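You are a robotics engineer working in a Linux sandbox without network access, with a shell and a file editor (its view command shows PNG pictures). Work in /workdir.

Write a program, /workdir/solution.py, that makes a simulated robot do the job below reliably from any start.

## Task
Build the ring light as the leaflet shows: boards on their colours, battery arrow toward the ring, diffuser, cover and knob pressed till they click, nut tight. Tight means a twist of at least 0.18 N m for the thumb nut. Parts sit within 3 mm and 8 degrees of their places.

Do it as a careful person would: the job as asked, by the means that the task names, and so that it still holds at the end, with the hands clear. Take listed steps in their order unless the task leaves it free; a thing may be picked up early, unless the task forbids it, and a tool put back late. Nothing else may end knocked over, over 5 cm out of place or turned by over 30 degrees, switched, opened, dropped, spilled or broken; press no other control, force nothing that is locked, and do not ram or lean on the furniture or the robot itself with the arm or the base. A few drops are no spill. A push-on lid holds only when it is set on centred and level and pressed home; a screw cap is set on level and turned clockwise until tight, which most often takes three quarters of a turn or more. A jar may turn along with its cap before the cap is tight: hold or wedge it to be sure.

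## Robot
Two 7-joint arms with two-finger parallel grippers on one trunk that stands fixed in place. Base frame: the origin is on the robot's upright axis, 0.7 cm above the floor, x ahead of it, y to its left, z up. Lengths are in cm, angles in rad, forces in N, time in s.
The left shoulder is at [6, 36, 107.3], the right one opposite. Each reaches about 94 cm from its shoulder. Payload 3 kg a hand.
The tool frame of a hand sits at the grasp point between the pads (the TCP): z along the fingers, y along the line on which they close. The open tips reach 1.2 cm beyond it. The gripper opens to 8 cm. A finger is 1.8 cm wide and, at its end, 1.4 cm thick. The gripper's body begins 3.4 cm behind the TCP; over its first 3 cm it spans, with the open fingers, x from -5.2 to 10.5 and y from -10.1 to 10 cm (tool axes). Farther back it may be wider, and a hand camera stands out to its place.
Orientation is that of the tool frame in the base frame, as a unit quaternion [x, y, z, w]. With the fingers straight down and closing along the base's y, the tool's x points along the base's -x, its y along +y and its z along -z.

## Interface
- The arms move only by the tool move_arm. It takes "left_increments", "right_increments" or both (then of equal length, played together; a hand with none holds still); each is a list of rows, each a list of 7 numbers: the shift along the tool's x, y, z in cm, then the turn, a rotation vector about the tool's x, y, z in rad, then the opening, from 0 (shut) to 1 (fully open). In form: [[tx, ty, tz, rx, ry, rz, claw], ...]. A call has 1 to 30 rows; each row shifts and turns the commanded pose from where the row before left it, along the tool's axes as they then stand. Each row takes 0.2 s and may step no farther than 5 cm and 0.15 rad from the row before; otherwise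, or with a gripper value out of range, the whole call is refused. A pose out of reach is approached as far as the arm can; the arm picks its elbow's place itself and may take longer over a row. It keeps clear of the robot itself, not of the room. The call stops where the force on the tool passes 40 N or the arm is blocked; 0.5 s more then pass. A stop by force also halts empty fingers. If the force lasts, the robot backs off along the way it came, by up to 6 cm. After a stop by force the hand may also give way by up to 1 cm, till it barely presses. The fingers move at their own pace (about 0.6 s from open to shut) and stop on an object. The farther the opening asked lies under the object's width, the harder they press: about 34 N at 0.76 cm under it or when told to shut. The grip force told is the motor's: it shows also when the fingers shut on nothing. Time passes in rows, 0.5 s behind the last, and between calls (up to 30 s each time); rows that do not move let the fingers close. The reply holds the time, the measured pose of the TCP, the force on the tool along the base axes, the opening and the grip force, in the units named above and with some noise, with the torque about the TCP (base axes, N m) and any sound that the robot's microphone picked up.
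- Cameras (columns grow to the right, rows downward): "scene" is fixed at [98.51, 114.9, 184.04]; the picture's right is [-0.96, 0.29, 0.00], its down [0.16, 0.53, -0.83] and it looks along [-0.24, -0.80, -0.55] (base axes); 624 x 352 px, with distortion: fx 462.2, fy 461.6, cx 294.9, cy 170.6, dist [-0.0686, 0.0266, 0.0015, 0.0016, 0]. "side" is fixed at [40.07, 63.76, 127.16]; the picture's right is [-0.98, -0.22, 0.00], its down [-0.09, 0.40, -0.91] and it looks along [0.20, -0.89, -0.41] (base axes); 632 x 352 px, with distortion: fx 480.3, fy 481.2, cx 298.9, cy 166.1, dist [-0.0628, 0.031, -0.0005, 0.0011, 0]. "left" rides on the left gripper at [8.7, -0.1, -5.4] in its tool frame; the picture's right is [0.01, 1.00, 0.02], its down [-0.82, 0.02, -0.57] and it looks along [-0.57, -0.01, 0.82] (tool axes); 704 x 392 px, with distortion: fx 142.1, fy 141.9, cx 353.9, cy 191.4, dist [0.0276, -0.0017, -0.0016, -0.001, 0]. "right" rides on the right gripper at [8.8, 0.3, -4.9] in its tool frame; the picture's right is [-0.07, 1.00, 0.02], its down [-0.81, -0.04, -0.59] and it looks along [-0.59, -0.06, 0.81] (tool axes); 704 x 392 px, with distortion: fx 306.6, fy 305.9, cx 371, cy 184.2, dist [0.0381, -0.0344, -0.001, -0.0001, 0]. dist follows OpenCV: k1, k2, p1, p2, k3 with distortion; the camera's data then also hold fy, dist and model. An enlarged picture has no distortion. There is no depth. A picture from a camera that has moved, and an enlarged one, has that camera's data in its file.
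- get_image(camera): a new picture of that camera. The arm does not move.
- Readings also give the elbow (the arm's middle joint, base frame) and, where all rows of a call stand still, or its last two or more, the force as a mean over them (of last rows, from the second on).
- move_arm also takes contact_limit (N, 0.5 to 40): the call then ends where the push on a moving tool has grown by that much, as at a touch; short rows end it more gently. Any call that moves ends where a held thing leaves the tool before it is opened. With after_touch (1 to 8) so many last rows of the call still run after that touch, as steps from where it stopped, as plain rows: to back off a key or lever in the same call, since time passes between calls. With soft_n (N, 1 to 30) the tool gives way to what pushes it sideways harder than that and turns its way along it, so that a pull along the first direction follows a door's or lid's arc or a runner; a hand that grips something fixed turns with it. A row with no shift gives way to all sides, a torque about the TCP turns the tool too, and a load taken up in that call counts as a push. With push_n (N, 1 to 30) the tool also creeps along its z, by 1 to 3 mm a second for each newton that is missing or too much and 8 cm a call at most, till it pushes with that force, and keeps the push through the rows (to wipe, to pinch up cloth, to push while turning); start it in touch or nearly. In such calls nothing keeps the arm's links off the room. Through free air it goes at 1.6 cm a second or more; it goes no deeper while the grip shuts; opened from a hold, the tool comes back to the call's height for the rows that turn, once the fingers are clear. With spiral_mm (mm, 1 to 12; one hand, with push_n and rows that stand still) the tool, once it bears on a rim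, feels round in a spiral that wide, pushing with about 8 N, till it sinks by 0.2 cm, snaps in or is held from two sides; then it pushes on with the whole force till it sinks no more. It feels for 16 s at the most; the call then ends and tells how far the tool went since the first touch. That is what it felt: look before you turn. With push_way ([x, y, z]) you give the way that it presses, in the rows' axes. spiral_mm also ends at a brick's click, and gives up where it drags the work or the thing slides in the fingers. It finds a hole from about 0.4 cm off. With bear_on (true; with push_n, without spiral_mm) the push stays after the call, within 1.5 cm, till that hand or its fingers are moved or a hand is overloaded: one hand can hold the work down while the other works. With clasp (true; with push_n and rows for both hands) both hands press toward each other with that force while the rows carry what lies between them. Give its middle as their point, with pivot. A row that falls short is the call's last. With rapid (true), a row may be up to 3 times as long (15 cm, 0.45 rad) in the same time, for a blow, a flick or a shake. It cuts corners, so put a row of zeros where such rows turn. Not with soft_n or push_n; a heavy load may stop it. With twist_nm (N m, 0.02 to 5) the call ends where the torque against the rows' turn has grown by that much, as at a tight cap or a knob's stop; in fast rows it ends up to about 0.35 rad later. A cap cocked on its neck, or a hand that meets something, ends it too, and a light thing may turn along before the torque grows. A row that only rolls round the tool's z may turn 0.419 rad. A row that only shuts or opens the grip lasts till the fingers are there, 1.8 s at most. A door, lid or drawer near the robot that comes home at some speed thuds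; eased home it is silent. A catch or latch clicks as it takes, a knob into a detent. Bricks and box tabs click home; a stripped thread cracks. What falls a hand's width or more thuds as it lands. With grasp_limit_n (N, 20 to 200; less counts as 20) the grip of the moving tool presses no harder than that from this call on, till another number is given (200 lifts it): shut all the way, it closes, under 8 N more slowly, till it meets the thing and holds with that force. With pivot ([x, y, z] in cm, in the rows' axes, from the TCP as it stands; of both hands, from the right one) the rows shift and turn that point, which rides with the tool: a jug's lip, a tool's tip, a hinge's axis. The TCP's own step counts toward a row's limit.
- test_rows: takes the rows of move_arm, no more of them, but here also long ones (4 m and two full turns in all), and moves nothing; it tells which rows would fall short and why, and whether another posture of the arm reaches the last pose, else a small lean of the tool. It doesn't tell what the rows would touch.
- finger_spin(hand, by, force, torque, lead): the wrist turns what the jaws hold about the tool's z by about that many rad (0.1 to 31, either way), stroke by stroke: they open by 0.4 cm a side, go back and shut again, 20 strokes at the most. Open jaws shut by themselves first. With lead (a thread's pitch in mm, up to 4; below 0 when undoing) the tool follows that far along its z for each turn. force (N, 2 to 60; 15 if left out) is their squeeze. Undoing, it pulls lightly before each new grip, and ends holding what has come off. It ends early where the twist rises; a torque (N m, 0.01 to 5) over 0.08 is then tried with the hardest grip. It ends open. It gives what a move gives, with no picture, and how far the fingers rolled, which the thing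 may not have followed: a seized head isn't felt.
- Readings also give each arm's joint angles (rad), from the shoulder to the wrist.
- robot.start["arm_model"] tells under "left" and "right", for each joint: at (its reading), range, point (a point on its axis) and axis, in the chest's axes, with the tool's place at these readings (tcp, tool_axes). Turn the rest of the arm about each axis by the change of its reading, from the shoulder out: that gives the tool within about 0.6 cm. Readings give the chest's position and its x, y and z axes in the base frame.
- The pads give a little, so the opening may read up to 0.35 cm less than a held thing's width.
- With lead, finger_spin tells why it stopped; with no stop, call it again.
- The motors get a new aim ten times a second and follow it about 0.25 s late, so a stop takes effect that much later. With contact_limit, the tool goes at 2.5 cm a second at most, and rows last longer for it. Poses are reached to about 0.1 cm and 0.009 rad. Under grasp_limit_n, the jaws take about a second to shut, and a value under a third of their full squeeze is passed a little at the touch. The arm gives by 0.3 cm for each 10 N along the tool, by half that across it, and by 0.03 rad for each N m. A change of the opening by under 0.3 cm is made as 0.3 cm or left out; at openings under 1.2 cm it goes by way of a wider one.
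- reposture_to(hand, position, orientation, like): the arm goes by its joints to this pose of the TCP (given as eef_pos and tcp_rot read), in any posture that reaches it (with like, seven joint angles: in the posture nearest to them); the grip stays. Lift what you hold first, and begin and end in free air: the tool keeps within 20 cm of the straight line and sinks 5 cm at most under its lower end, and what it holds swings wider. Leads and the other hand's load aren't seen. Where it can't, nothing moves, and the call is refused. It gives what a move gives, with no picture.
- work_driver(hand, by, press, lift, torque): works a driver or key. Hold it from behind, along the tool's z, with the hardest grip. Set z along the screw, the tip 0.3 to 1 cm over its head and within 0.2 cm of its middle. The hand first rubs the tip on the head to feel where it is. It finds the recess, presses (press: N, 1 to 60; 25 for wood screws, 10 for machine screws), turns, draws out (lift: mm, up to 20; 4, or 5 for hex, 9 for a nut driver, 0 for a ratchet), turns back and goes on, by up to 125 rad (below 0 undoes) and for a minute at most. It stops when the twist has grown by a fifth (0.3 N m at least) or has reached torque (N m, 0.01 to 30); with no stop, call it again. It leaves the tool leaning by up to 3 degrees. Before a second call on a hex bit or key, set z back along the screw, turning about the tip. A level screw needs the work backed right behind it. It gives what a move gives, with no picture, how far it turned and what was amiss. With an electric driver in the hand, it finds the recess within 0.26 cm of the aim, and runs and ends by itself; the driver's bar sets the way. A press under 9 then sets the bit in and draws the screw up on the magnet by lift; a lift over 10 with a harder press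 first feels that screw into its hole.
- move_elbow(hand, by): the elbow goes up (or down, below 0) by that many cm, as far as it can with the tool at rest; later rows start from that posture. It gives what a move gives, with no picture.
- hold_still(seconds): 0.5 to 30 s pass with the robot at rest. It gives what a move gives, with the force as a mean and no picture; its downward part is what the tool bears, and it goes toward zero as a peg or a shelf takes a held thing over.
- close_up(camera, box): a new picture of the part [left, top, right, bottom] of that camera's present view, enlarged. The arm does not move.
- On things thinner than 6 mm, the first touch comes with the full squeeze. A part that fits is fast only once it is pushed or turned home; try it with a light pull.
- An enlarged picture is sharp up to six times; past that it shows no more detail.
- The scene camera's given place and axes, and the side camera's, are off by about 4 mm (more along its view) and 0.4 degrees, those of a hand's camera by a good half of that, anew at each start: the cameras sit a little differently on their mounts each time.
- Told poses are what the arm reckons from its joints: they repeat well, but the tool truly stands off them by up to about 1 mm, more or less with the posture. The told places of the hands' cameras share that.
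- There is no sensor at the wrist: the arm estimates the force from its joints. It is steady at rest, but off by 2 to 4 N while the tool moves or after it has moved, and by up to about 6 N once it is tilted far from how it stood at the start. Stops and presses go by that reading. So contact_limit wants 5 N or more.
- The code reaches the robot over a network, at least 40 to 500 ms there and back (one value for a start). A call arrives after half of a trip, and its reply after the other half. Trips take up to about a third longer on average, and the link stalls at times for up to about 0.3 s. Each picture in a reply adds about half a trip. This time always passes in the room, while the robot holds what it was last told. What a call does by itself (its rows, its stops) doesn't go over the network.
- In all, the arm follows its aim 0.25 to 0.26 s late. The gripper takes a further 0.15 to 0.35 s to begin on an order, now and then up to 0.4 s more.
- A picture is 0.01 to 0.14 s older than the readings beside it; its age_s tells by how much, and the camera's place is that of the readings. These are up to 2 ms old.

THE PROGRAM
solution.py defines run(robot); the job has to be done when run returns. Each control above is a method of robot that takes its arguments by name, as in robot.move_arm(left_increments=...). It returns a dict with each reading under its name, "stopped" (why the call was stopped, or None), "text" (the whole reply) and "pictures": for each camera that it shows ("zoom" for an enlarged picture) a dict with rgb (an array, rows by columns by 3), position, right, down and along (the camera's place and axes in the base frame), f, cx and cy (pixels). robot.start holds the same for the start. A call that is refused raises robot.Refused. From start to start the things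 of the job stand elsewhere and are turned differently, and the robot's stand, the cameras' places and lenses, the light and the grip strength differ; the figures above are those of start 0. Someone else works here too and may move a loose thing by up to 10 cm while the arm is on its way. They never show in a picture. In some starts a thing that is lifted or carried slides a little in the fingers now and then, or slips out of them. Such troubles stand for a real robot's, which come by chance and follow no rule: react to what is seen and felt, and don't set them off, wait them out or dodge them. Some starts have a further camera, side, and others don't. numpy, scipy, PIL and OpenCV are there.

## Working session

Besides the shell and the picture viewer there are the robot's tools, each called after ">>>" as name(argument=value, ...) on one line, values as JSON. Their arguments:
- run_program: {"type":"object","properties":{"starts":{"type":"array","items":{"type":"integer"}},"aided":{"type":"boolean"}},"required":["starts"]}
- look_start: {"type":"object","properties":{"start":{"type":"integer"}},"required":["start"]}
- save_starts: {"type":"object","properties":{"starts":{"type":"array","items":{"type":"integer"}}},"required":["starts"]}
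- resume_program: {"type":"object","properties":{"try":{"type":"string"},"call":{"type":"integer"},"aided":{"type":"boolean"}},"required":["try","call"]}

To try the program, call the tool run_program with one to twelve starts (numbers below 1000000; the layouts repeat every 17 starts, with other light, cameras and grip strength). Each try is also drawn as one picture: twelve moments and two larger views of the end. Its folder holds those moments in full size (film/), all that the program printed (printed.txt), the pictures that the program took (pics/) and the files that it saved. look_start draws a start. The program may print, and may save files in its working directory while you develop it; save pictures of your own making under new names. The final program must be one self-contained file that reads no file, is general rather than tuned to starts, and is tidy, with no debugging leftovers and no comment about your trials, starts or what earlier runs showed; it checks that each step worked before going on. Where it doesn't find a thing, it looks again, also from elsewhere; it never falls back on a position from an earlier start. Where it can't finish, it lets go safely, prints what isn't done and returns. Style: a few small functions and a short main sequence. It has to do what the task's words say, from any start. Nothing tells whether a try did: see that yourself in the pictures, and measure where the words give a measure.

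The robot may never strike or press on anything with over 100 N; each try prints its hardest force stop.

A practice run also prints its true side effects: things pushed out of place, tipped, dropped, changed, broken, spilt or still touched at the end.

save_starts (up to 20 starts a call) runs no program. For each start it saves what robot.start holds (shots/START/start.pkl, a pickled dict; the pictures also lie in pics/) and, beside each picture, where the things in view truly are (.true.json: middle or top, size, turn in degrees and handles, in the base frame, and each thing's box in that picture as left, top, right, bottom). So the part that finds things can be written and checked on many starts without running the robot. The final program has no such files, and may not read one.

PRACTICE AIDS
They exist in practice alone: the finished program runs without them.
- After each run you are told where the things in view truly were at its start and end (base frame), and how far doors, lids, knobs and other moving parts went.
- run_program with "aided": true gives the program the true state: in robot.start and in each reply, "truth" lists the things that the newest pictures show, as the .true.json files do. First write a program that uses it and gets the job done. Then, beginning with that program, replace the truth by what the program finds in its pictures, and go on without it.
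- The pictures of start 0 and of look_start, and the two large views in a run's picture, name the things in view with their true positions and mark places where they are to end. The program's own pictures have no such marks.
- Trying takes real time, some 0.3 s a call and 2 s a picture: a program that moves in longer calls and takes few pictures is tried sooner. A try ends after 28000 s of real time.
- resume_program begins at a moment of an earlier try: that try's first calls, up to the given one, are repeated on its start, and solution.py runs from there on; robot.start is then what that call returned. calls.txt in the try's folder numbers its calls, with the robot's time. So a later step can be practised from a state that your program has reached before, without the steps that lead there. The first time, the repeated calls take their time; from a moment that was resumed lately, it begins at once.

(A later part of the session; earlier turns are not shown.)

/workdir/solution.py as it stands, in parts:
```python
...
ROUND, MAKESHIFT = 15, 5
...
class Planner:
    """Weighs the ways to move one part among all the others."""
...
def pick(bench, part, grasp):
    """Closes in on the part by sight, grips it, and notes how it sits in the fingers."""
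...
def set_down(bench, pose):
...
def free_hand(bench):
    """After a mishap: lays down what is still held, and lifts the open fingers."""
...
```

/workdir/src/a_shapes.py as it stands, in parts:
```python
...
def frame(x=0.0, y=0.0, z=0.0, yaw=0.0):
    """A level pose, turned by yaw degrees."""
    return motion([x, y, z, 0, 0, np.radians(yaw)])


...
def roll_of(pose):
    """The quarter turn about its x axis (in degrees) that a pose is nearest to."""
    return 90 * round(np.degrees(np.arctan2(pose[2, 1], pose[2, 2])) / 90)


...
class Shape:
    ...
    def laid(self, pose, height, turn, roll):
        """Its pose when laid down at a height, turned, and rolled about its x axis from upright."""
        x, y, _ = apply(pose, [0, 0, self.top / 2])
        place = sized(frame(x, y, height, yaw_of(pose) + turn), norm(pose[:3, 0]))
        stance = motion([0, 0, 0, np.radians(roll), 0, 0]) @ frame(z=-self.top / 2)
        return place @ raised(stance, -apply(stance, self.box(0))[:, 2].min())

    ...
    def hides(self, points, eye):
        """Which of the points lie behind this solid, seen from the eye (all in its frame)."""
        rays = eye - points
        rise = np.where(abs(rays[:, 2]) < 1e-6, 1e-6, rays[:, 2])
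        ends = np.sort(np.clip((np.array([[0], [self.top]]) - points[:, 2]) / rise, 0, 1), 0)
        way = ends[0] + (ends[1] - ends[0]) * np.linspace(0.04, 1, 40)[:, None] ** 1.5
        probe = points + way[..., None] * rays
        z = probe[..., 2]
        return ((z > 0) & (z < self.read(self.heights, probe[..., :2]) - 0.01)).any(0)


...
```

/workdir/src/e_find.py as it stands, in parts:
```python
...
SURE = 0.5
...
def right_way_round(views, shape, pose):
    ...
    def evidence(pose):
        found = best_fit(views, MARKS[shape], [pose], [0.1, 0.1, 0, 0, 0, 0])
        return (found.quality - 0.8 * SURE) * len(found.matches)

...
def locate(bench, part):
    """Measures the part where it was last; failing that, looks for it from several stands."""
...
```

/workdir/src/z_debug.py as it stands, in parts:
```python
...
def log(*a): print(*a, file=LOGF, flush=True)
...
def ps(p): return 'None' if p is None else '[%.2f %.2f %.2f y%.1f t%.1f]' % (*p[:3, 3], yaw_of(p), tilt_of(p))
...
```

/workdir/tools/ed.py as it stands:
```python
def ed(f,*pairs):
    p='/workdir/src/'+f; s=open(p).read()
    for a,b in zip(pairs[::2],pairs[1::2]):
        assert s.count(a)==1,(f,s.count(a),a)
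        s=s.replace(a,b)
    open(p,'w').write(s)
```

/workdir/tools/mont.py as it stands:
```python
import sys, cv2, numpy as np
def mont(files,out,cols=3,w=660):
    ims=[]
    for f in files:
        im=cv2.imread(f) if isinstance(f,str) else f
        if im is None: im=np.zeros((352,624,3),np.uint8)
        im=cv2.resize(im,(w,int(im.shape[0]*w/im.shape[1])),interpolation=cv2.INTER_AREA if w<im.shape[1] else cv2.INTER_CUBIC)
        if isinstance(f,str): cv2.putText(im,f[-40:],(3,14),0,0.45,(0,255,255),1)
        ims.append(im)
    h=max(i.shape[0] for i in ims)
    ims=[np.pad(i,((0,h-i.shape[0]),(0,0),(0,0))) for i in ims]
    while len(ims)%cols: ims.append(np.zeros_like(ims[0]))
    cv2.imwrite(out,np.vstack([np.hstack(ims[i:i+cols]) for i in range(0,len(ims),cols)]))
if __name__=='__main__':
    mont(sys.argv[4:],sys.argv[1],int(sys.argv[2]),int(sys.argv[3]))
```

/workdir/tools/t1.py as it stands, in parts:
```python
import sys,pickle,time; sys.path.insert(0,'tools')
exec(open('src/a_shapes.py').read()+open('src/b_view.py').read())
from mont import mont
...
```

```bash
cd /workdir && for s in 311 309; do grep -A8 "^== cover" runs/029_start$s/log.txt | cut -c1-110;  grep -B5 "TROUBLE in track" runs/029_start$s/log.txt | cut -c1-110; done; grep -E "x1 dof2" runs/029_start3*/log.txt | awk '{printf "%s:%s/%s ", $3,$7,$8} NR%4==0{print ""}'
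```

```text
== cover
      fit 88 examine x1 dof4 q0.88 n744 [80.93 -38.06 74.72 y85.8 t0.0]
      fit 89 examine x1 dof2 q0.00 n0 [80.93 -38.06 74.72 y85.8 t0.0]
      fit 90 examine x1 dof2 q0.00 n0 [80.93 -38.06 74.72 y-94.2 t0.0]
      fit 91 examine x1 dof2 q0.47 n896 [80.75 -37.87 77.01 y85.8 t180.0]
      fit 92 examine x1 dof2 q0.47 n896 [80.75 -37.87 77.01 y-94.2 t180.0]
  examine cover [81.04 -38.04 74.85 y85.9 t0.0] -> True [80.93 -38.06 77.15 y85.8 t180.0] call 133 t=321 real 
TIP cover 0 51 False 3s
RESULT cover the cover has tipped over where it can't be gripped
      fit 99 track v1 dof3 q0.84 n521 mm [ 0.1  1.4 -0. ] deg [-0.  -0.   0.3]
      fit 100 track v1 dof3 q0.84 n521 mm [ 0.  0. -0.] deg [-0. -0.  0.]
      fit 101 track v1 dof3 q0.08 n522 mm [-1.1  0.1 -0. ] deg [ 0. -0. -0.]
      fit 102 track v1 dof3 q0.15 n521 mm [-1.2 -7.1  0. ] deg [-0.  -0.  -0.6]
      fit 103 track v1 dof3 q0.19 n492 mm [12.8 -7.3  0. ] deg [-0.  -0.  -1.2]
  TROUBLE in track the cradle is no longer where it was
--
    settle 2 [ 0.01 -0.12  0.16]
    move [] ['contact_limit'] 1 F [-0.1  0.8 -0.2] tcp [ 57.65 -32.33  76.87] tw 50 Mz 0.22 w 3.20 
      fit 252 track v1 dof2 q0.00 n0 mm [ 0. -0. -0.] deg [-0.  0.  0.]
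      fit 253 track v1 dof2 q0.00 n0 mm [ 0. -0. -0.] deg [-0.  0.  0.]
      fit 254 track v1 dof2 q0.00 n0 mm [ 0. -0. -0.] deg [-0.  0.  0.]
  TROUBLE in track the knob is no longer where it was
== cover
      fit 122 examine x1 dof4 q0.86 n744 [81.51 -38.65 74.51 y86.9 t0.0]
      fit 123 examine x1 dof2 q0.00 n0 [81.51 -38.65 74.51 y86.9 t0.0]
      fit 124 examine x1 dof2 q0.00 n0 [81.51 -38.65 74.51 y-93.1 t0.0]
      fit 125 examine x1 dof2 q0.45 n896 [81.31 -38.43 77.19 y86.9 t180.0]
      fit 126 examine x1 dof2 q0.45 n896 [81.31 -38.43 77.19 y-93.1 t180.0]
  examine cover [81.57 -38.67 74.65 y87.0 t0.0] -> True [81.51 -38.65 77.28 y86.9 t180.0] call 180 t=394 real 
TIP cover 0 51 False 2s
RESULT cover the cover has tipped over where it can't be gripped
TIP knob 0 72 True 1s
  pick knob pitch -24 w 2.38 open 3.58 h 1.73 twist 7 stretch 65.1 call 329 t=723 real 752
      fit 228 track v1 dof2 q0.04 n199 mm [ 0.6 -0.9  0. ] deg [ 0.  0. -0.]
      fit 229 track v1 dof2 q0.12 n203 mm [-1.7  3.1 -0. ] deg [-0.  0. -0.]
      fit 230 track v1 dof2 q0.24 n197 mm [-11.3  -6.2   0. ] deg [ 0. -0.  0.]
  TROUBLE in track the knob is no longer where it was
18:q0.97/n144 19:q0.34/n144 20:q0.00/n0 21:q0.00/n0 
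43:q0.99/n72 44:q0.18/n72 45:q0.00/n216 46:q0.00/n216 
69:q0.00/n0 70:q0.00/n0 71:q0.00/n144 72:q0.00/n144 
94:q0.17/n72 95:q1.00/n72 96:q0.19/n216 97:q0.21/n216 
118:q0.99/n144 119:q0.33/n144 120:q0.00/n0 121:q0.00/n0 
123:q0.00/n0 124:q0.00/n0 125:q0.45/n896 126:q0.45/n896 
132:q0.00/n0 133:q0.00/n0 134:q0.00/n88 135:q0.00/n88 
154:q1.00/n88 155:q1.00/n88 156:q0.16/n88 157:q0.16/n88 
176:q1.00/n88 177:q1.00/n88 178:q0.00/n0 179:q0.00/n0 
217:q0.92/n132 218:q0.92/n132 219:q0.00/n0 220:q0.00/n0 
224:q0.00/n0 225:q0.00/n0 226:q0.00/n88 227:q0.00/n88 
20:q0.99/n144 21:q0.33/n144 22:q0.00/n0 23:q0.00/n0 
46:q0.99/n72 47:q0.60/n72 48:q0.20/n216 49:q0.11/n216 
71:q0.00/n0 72:q0.00/n0 73:q0.00/n144 74:q0.00/n144 
89:q0.00/n0 90:q0.00/n0 91:q0.47/n896 92:q0.47/n896 
105:q0.00/n0 106:q0.00/n0 107:q0.00/n88 108:q0.00/n88 
138:q0.01/n88 139:q0.01/n88 140:q1.00/n88 141:q1.00/n88 
160:q0.93/n88 161:q0.93/n88 162:q0.00/n0 163:q0.00/n0 
185:q0.90/n132 186:q0.90/n132 187:q0.03/n44 188:q0.03/n44 
207:q0.00/n0 208:q0.00/n0 209:q0.01/n88 210:q0.01/n88 
214:q0.00/n0 215:q0.00/n0 216:q0.01/n88 217:q0.01/n88 
240:q0.95/n88 241:q0.95/n88 242:q0.19/n88 243:q0.19/n88 
```

```bash
cd /workdir/runs && python3 ../tools/mont.py /tmp/m.png 3 560 029_start311/f100.jpg 029_start311/f101.jpg 029_start311/f252.jpg 029_start309/f223.jpg 029_start309/f228.jpg 029_start311/f091.jpg
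```

```text
(no output)
```

View /tmp/m.png

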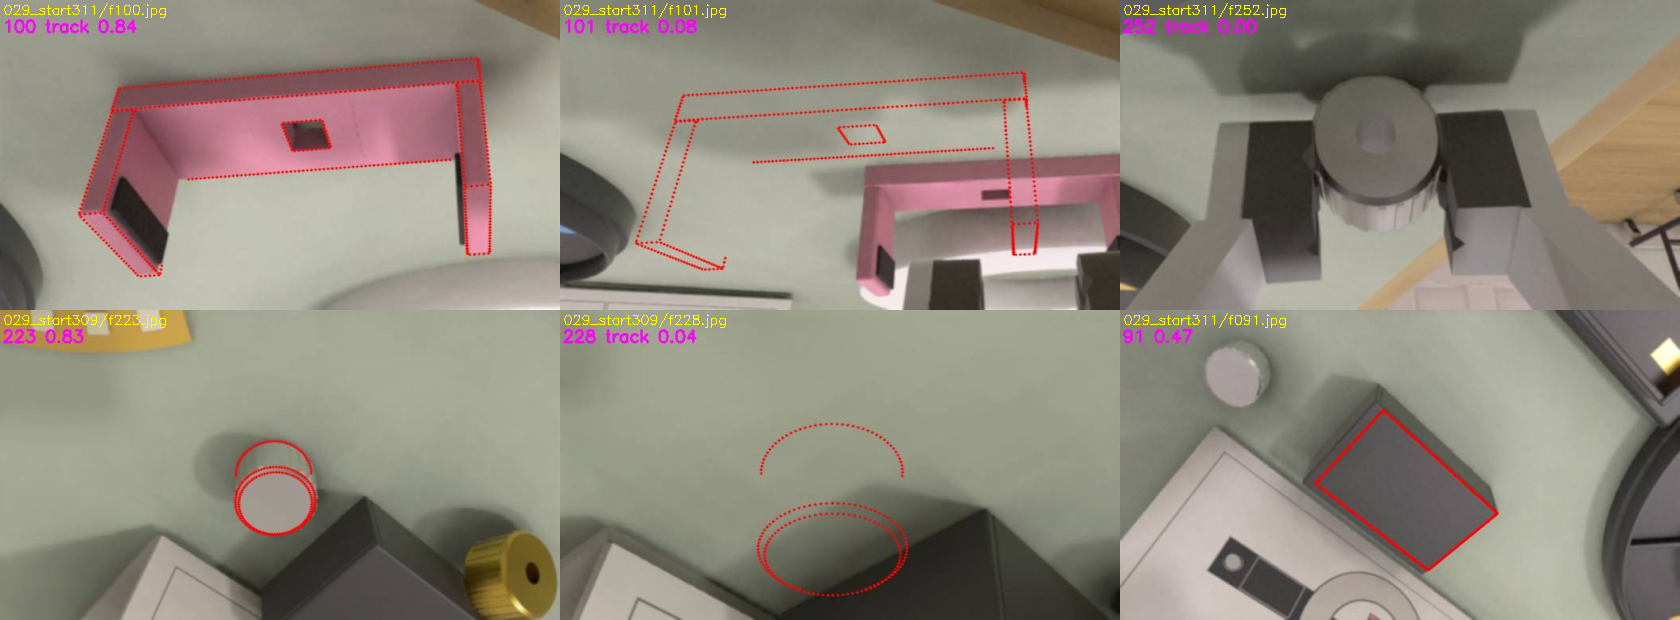

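```bash
cd /workdir && PYTHONPATH=tools python3 - <<'E'
from ed import ed
ed('a_shapes.py','return ((z > 0) & (z < self.read','return ((z > 0.06) & (z < self.read')
ed('e_find.py','(found.quality - 0.8 * SURE) * len','(found.quality - 1.25 * SURE) * len','[0.1, 0.1, 0, 0, 0, 0]','[0.05, 0.05, 0, 0, 0, 0]')
E
cat > src/x_exp6.py <<'E'

_build_in = build_in
def build_in(bench, p):
    def truth(p):
        return [(t['centre'], t['yaw'], t.get('tilt')) for t in bench.arm.robot.get_image(camera='right').get('truth', []) if {'battery': 'pack'}.get(p.name, p.name) in t['name']]
    big = bench.scale > 1
    want = dict(battery=1+big, cover=2-big, cradle=1, nut=1+big, knob=2-big).get(p.name, 0); k = 0
    for attempt in range(5):
        if k == want: break
        log('== tip %s' % p.name)
        try:
            locate(bench, p)
            pose = p.pose; roll = 0 if k == 0 else roll_of(pose)
            p.pose = p.shape.laid(pose, bench.level, 0, 90); pl = Planner(bench, p); p.pose = pose
            spots = [s @ frame(yaw=t) for s in pl.spots(room=3)[:100:10] for t in range(0, 360, 90)]; t0 = time.time(); period = p.period; p.period = 360
            for turn, spin in itertools.product(range(75, 50, -3), (0, 45, 90, 135) if period == ROUND and k == 0 else [0]):
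                plan = pl.plan(pose @ frame(yaw=spin), [p.shape.laid(s, bench.level, 0, roll + sg*turn) for s in spots for sg in ([np.sign(roll)] if roll else [1, -1])])
                if plan: break
            p.period = period; log('TIP', p.name, roll, turn, bool(plan), '%.0fs' % (time.time()-t0))
            if plan: p.pose = pose @ frame(yaw=spin)
            go = plan or Planner(bench, p).plan(pose, pl.spots(room=4)[:30])
            pick(bench, p, go.grasp); set_down(bench, go.goal); k += bool(plan); locate(bench, p); log('RESULT tip', p.name, ps(p.pose), roll_of(p.pose), truth(p))
        except Trouble as e:
            log('RESULT', p.name, e); free_hand(bench)
    if want: p.pose = None
    return _build_in(bench, p)
E
cat src/[a-h]_*.py src/z_debug.py src/x_exp6.py > solution.py; python3 -m py_compile solution.py
```

```text
(no output)
```

>>> run_program(starts=[198,306], aided=true)

```text
start 198: the program ran to its end; ended at 2699 s after 1699 calls; force stops 2, the hardest at 40 N; side effects: none; picture: runs/030_start198/film.png
truly, at the start (base frame, cm): ring light housing middle [73.7, -20.7, 77.0], turned -101.0 degrees; yellow light board middle [68.8, -53.8, 76.2], turned 93.0 degrees; blue light board middle [61.3, -53.6, 76.2], turned 96.0 degrees; yellow light board middle [76.7, -53.6, 76.2], turned 76.0 degrees; blue light board middle [85.0, -51.2, 76.2], turned 133.0 degrees; battery pack middle [62.4, -37.2, 76.4], turned -128.0 degrees; phone cradle middle [61.7, -1.9, 77.3], turned -15.0 degrees; battery cover middle [84.2, -35.7, 76.6], turned 96.0 degrees; diffuser ring middle [75.2, 10.4, 76.5], turned 137.0 degrees; thumb nut middle [62.6, -26.2, 76.1], turned 38.0 degrees; dimmer knob middle [83.5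, -42.4, 76.2], turned -25.0 degrees; green backdrop board middle [82.4, -20.5, 75.0], turned -91.0 degrees; ring light leaflet middle [98.1, -20.6, 88.5], turned -91.0 degrees; pair of orange shorts middle [71.7, 44.3, 94.4], its own corners (two of the hem, then the upper outer ends) [[67.6, 45.4, 91.2], [67.8, 33.5, 91.2], [78.6, 32.3, 91.5], [81.4, 46.4, 91.3]], the middle of its top edge [73.8, 36.6, 91.2], 18% lying open
truly, at the end (base frame, cm): ring light housing middle [73.1, -21.0, 77.0], turned -100.0 degrees; yellow light board middle [81.1, -16.4, 77.2], turned -100.0 degrees; blue light board middle [73.0, -22.2, 77.2], turned 170.0 degrees; yellow light board middle [67.2, -14.0, 77.2], turned 81.0 degrees; blue light board middle [75.3, -8.2, 77.2], turned -10.0 degrees; battery pack middle [71.8, -29.4, 77.4], turned -100.0 degrees; phone cradle middle [74.1, -15.2, 78.6], turned -100.0 degrees; battery cover middle [71.7, -29.3, 77.6], turned -100.0 degrees; diffuser ring middle [74.1, -15.2, 77.4], turned 142.0 degrees; thumb nut middle [74.1, -15.2, 78.2], turned -49.0 degrees; dimmer knob middle [70.8, -34.8, 77.5], turned -7.0 degrees; pair of orange shorts middle [71.7, 44.3, 94.4], its own corners (two of the hem, then the upper outer ends) [[67.6, 45.4, 91.2], [67.8, 33.5, 91.2], [78.6, 32.3, 91.5], [81.4, 46.4, 91.3]], the middle of its top edge [73.8, 36.6, 91.2], 18% lying open
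The ring light is built.

start 306: the program ran to its end; ended at 3167 s after 959 calls; force stops 0; side effects: none; picture: runs/030_start306/film.png
truly, at the start (base frame, cm): ring light housing middle [70.3, -29.4, 76.4], turned -95.0 degrees; yellow light board middle [62.2, -57.7, 75.6], turned 82.0 degrees; blue light board middle [55.7, -55.7, 75.6], turned -120.0 degrees; yellow light board middle [79.7, -57.5, 75.6], turned 80.0 degrees; blue light board middle [69.2, -57.7, 75.6], turned 67.0 degrees; battery pack middle [54.9, -41.7, 75.8], turned 121.0 degrees; phone cradle middle [57.0, -11.2, 76.8], turned -169.0 degrees; battery cover middle [80.0, -40.5, 76.0], turned 85.0 degrees; diffuser ring middle [72.5, 0.8, 75.8], turned 27.0 degrees; thumb nut middle [54.7, -30.6, 75.5], turned -134.0 degrees; dimmer knob middle [77.7, -49.0, 75.5], turned -40.0 degrees; green backdrop board middle [78.3, -27.6, 74.2], turned -95.0 degrees
truly, at the end (base frame, cm): ring light housing middle [70.3, -29.4, 76.4], turned -95.0 degrees; yellow light board middle [78.8, -23.5, 76.6], turned -95.0 degrees; blue light board middle [70.2, -30.7, 76.6], turned 175.0 degrees; yellow light board middle [63.0, -22.1, 76.6], turned 85.0 degrees; blue light board middle [71.6, -14.9, 76.6], turned -6.0 degrees; battery pack middle [55.3, -42.5, 75.8], turned 76.0 degrees; phone cradle middle [57.0, -11.2, 76.8], turned -169.0 degrees; battery cover middle [80.0, -40.5, 76.0], turned 85.0 degrees; diffuser ring middle [70.9, -22.8, 76.9], turned 27.0 degrees; thumb nut middle [54.7, -30.6, 75.5], turned -134.0 degrees; dimmer knob middle [77.7, -49.0, 75.5], turned -40.0 degrees; pair of orange shorts middle [73.1, 37.9, 93.6], its own corners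 (two of the hem, then the upper outer ends) [[69.0, 39.4, 90.4], [68.2, 27.5, 90.5], [78.9, 25.4, 90.8], [82.9, 39.2, 90.6]], the middle of its top edge [74.5, 30.0, 90.5], 18% lying open; green backdrop board middle [78.3, -27.6, 74.2], turned -95.0 degrees
truly, parts that move: top sink unit drawer slides from 0 (shut) to 475 (open) mm: 0 at the start, 0 to 0 on the way, 0 at the end; second sink unit drawer slides from 0 (shut) to 475 (open) mm: 0 at the start, 0 to 0 on the way, 0 at the end
battery: the battery has tipped over where it can't be gripped
battery: the battery has tipped over where it can't be gripped
battery: the battery has tipped over where it can't be gripped
battery: the battery is not to be seen
battery: the battery is not to be seen
battery: the battery is not to be seen
battery: the battery is not to be seen
Stopped: the battery could not be fitted. Not done: battery, cover, cradle, nut, knob
```

```bash
cd /workdir && ls && ls runs | tail -20 && cat tools/mk.sh && wc -l src/*.py
```

```text
__pycache__
out
pics
runs
shots
solution.py
src
src_026
start0
tools
024_start201
024_start202
024_start203
025_start198
026_start194
026_start198
026_start201
026_start306
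026_start307
026_start308
026_start309
026_start310
026_start311
026_start312
027_start198
028_start198
029_start309
029_start311
030_start198
030_start306
#!/bin/bash
cd /workdir; if [ "$1" = final ]; then cat src/[a-h]_*.py > solution.py; else cat src/[a-h]_*.py src/z_debug.py > solution.py; fi; python3 -m py_compile solution.py && wc -l solution.py
  269 src/a_shapes.py
  247 src/b_view.py
  184 src/c_arm.py
  120 src/d_parts.py
  265 src/e_find.py
  112 src/f_plan.py
  194 src/g_work.py
   99 src/h_main.py
   22 src/x_exp1.py
  171 src/x_exp2.py
   12 src/x_exp3.py
   13 src/x_exp4.py
    7 src/x_exp5.py
   26 src/x_exp6.py
   13 src/x_shim.py
  106 src/z_debug.py
 1860 total
```

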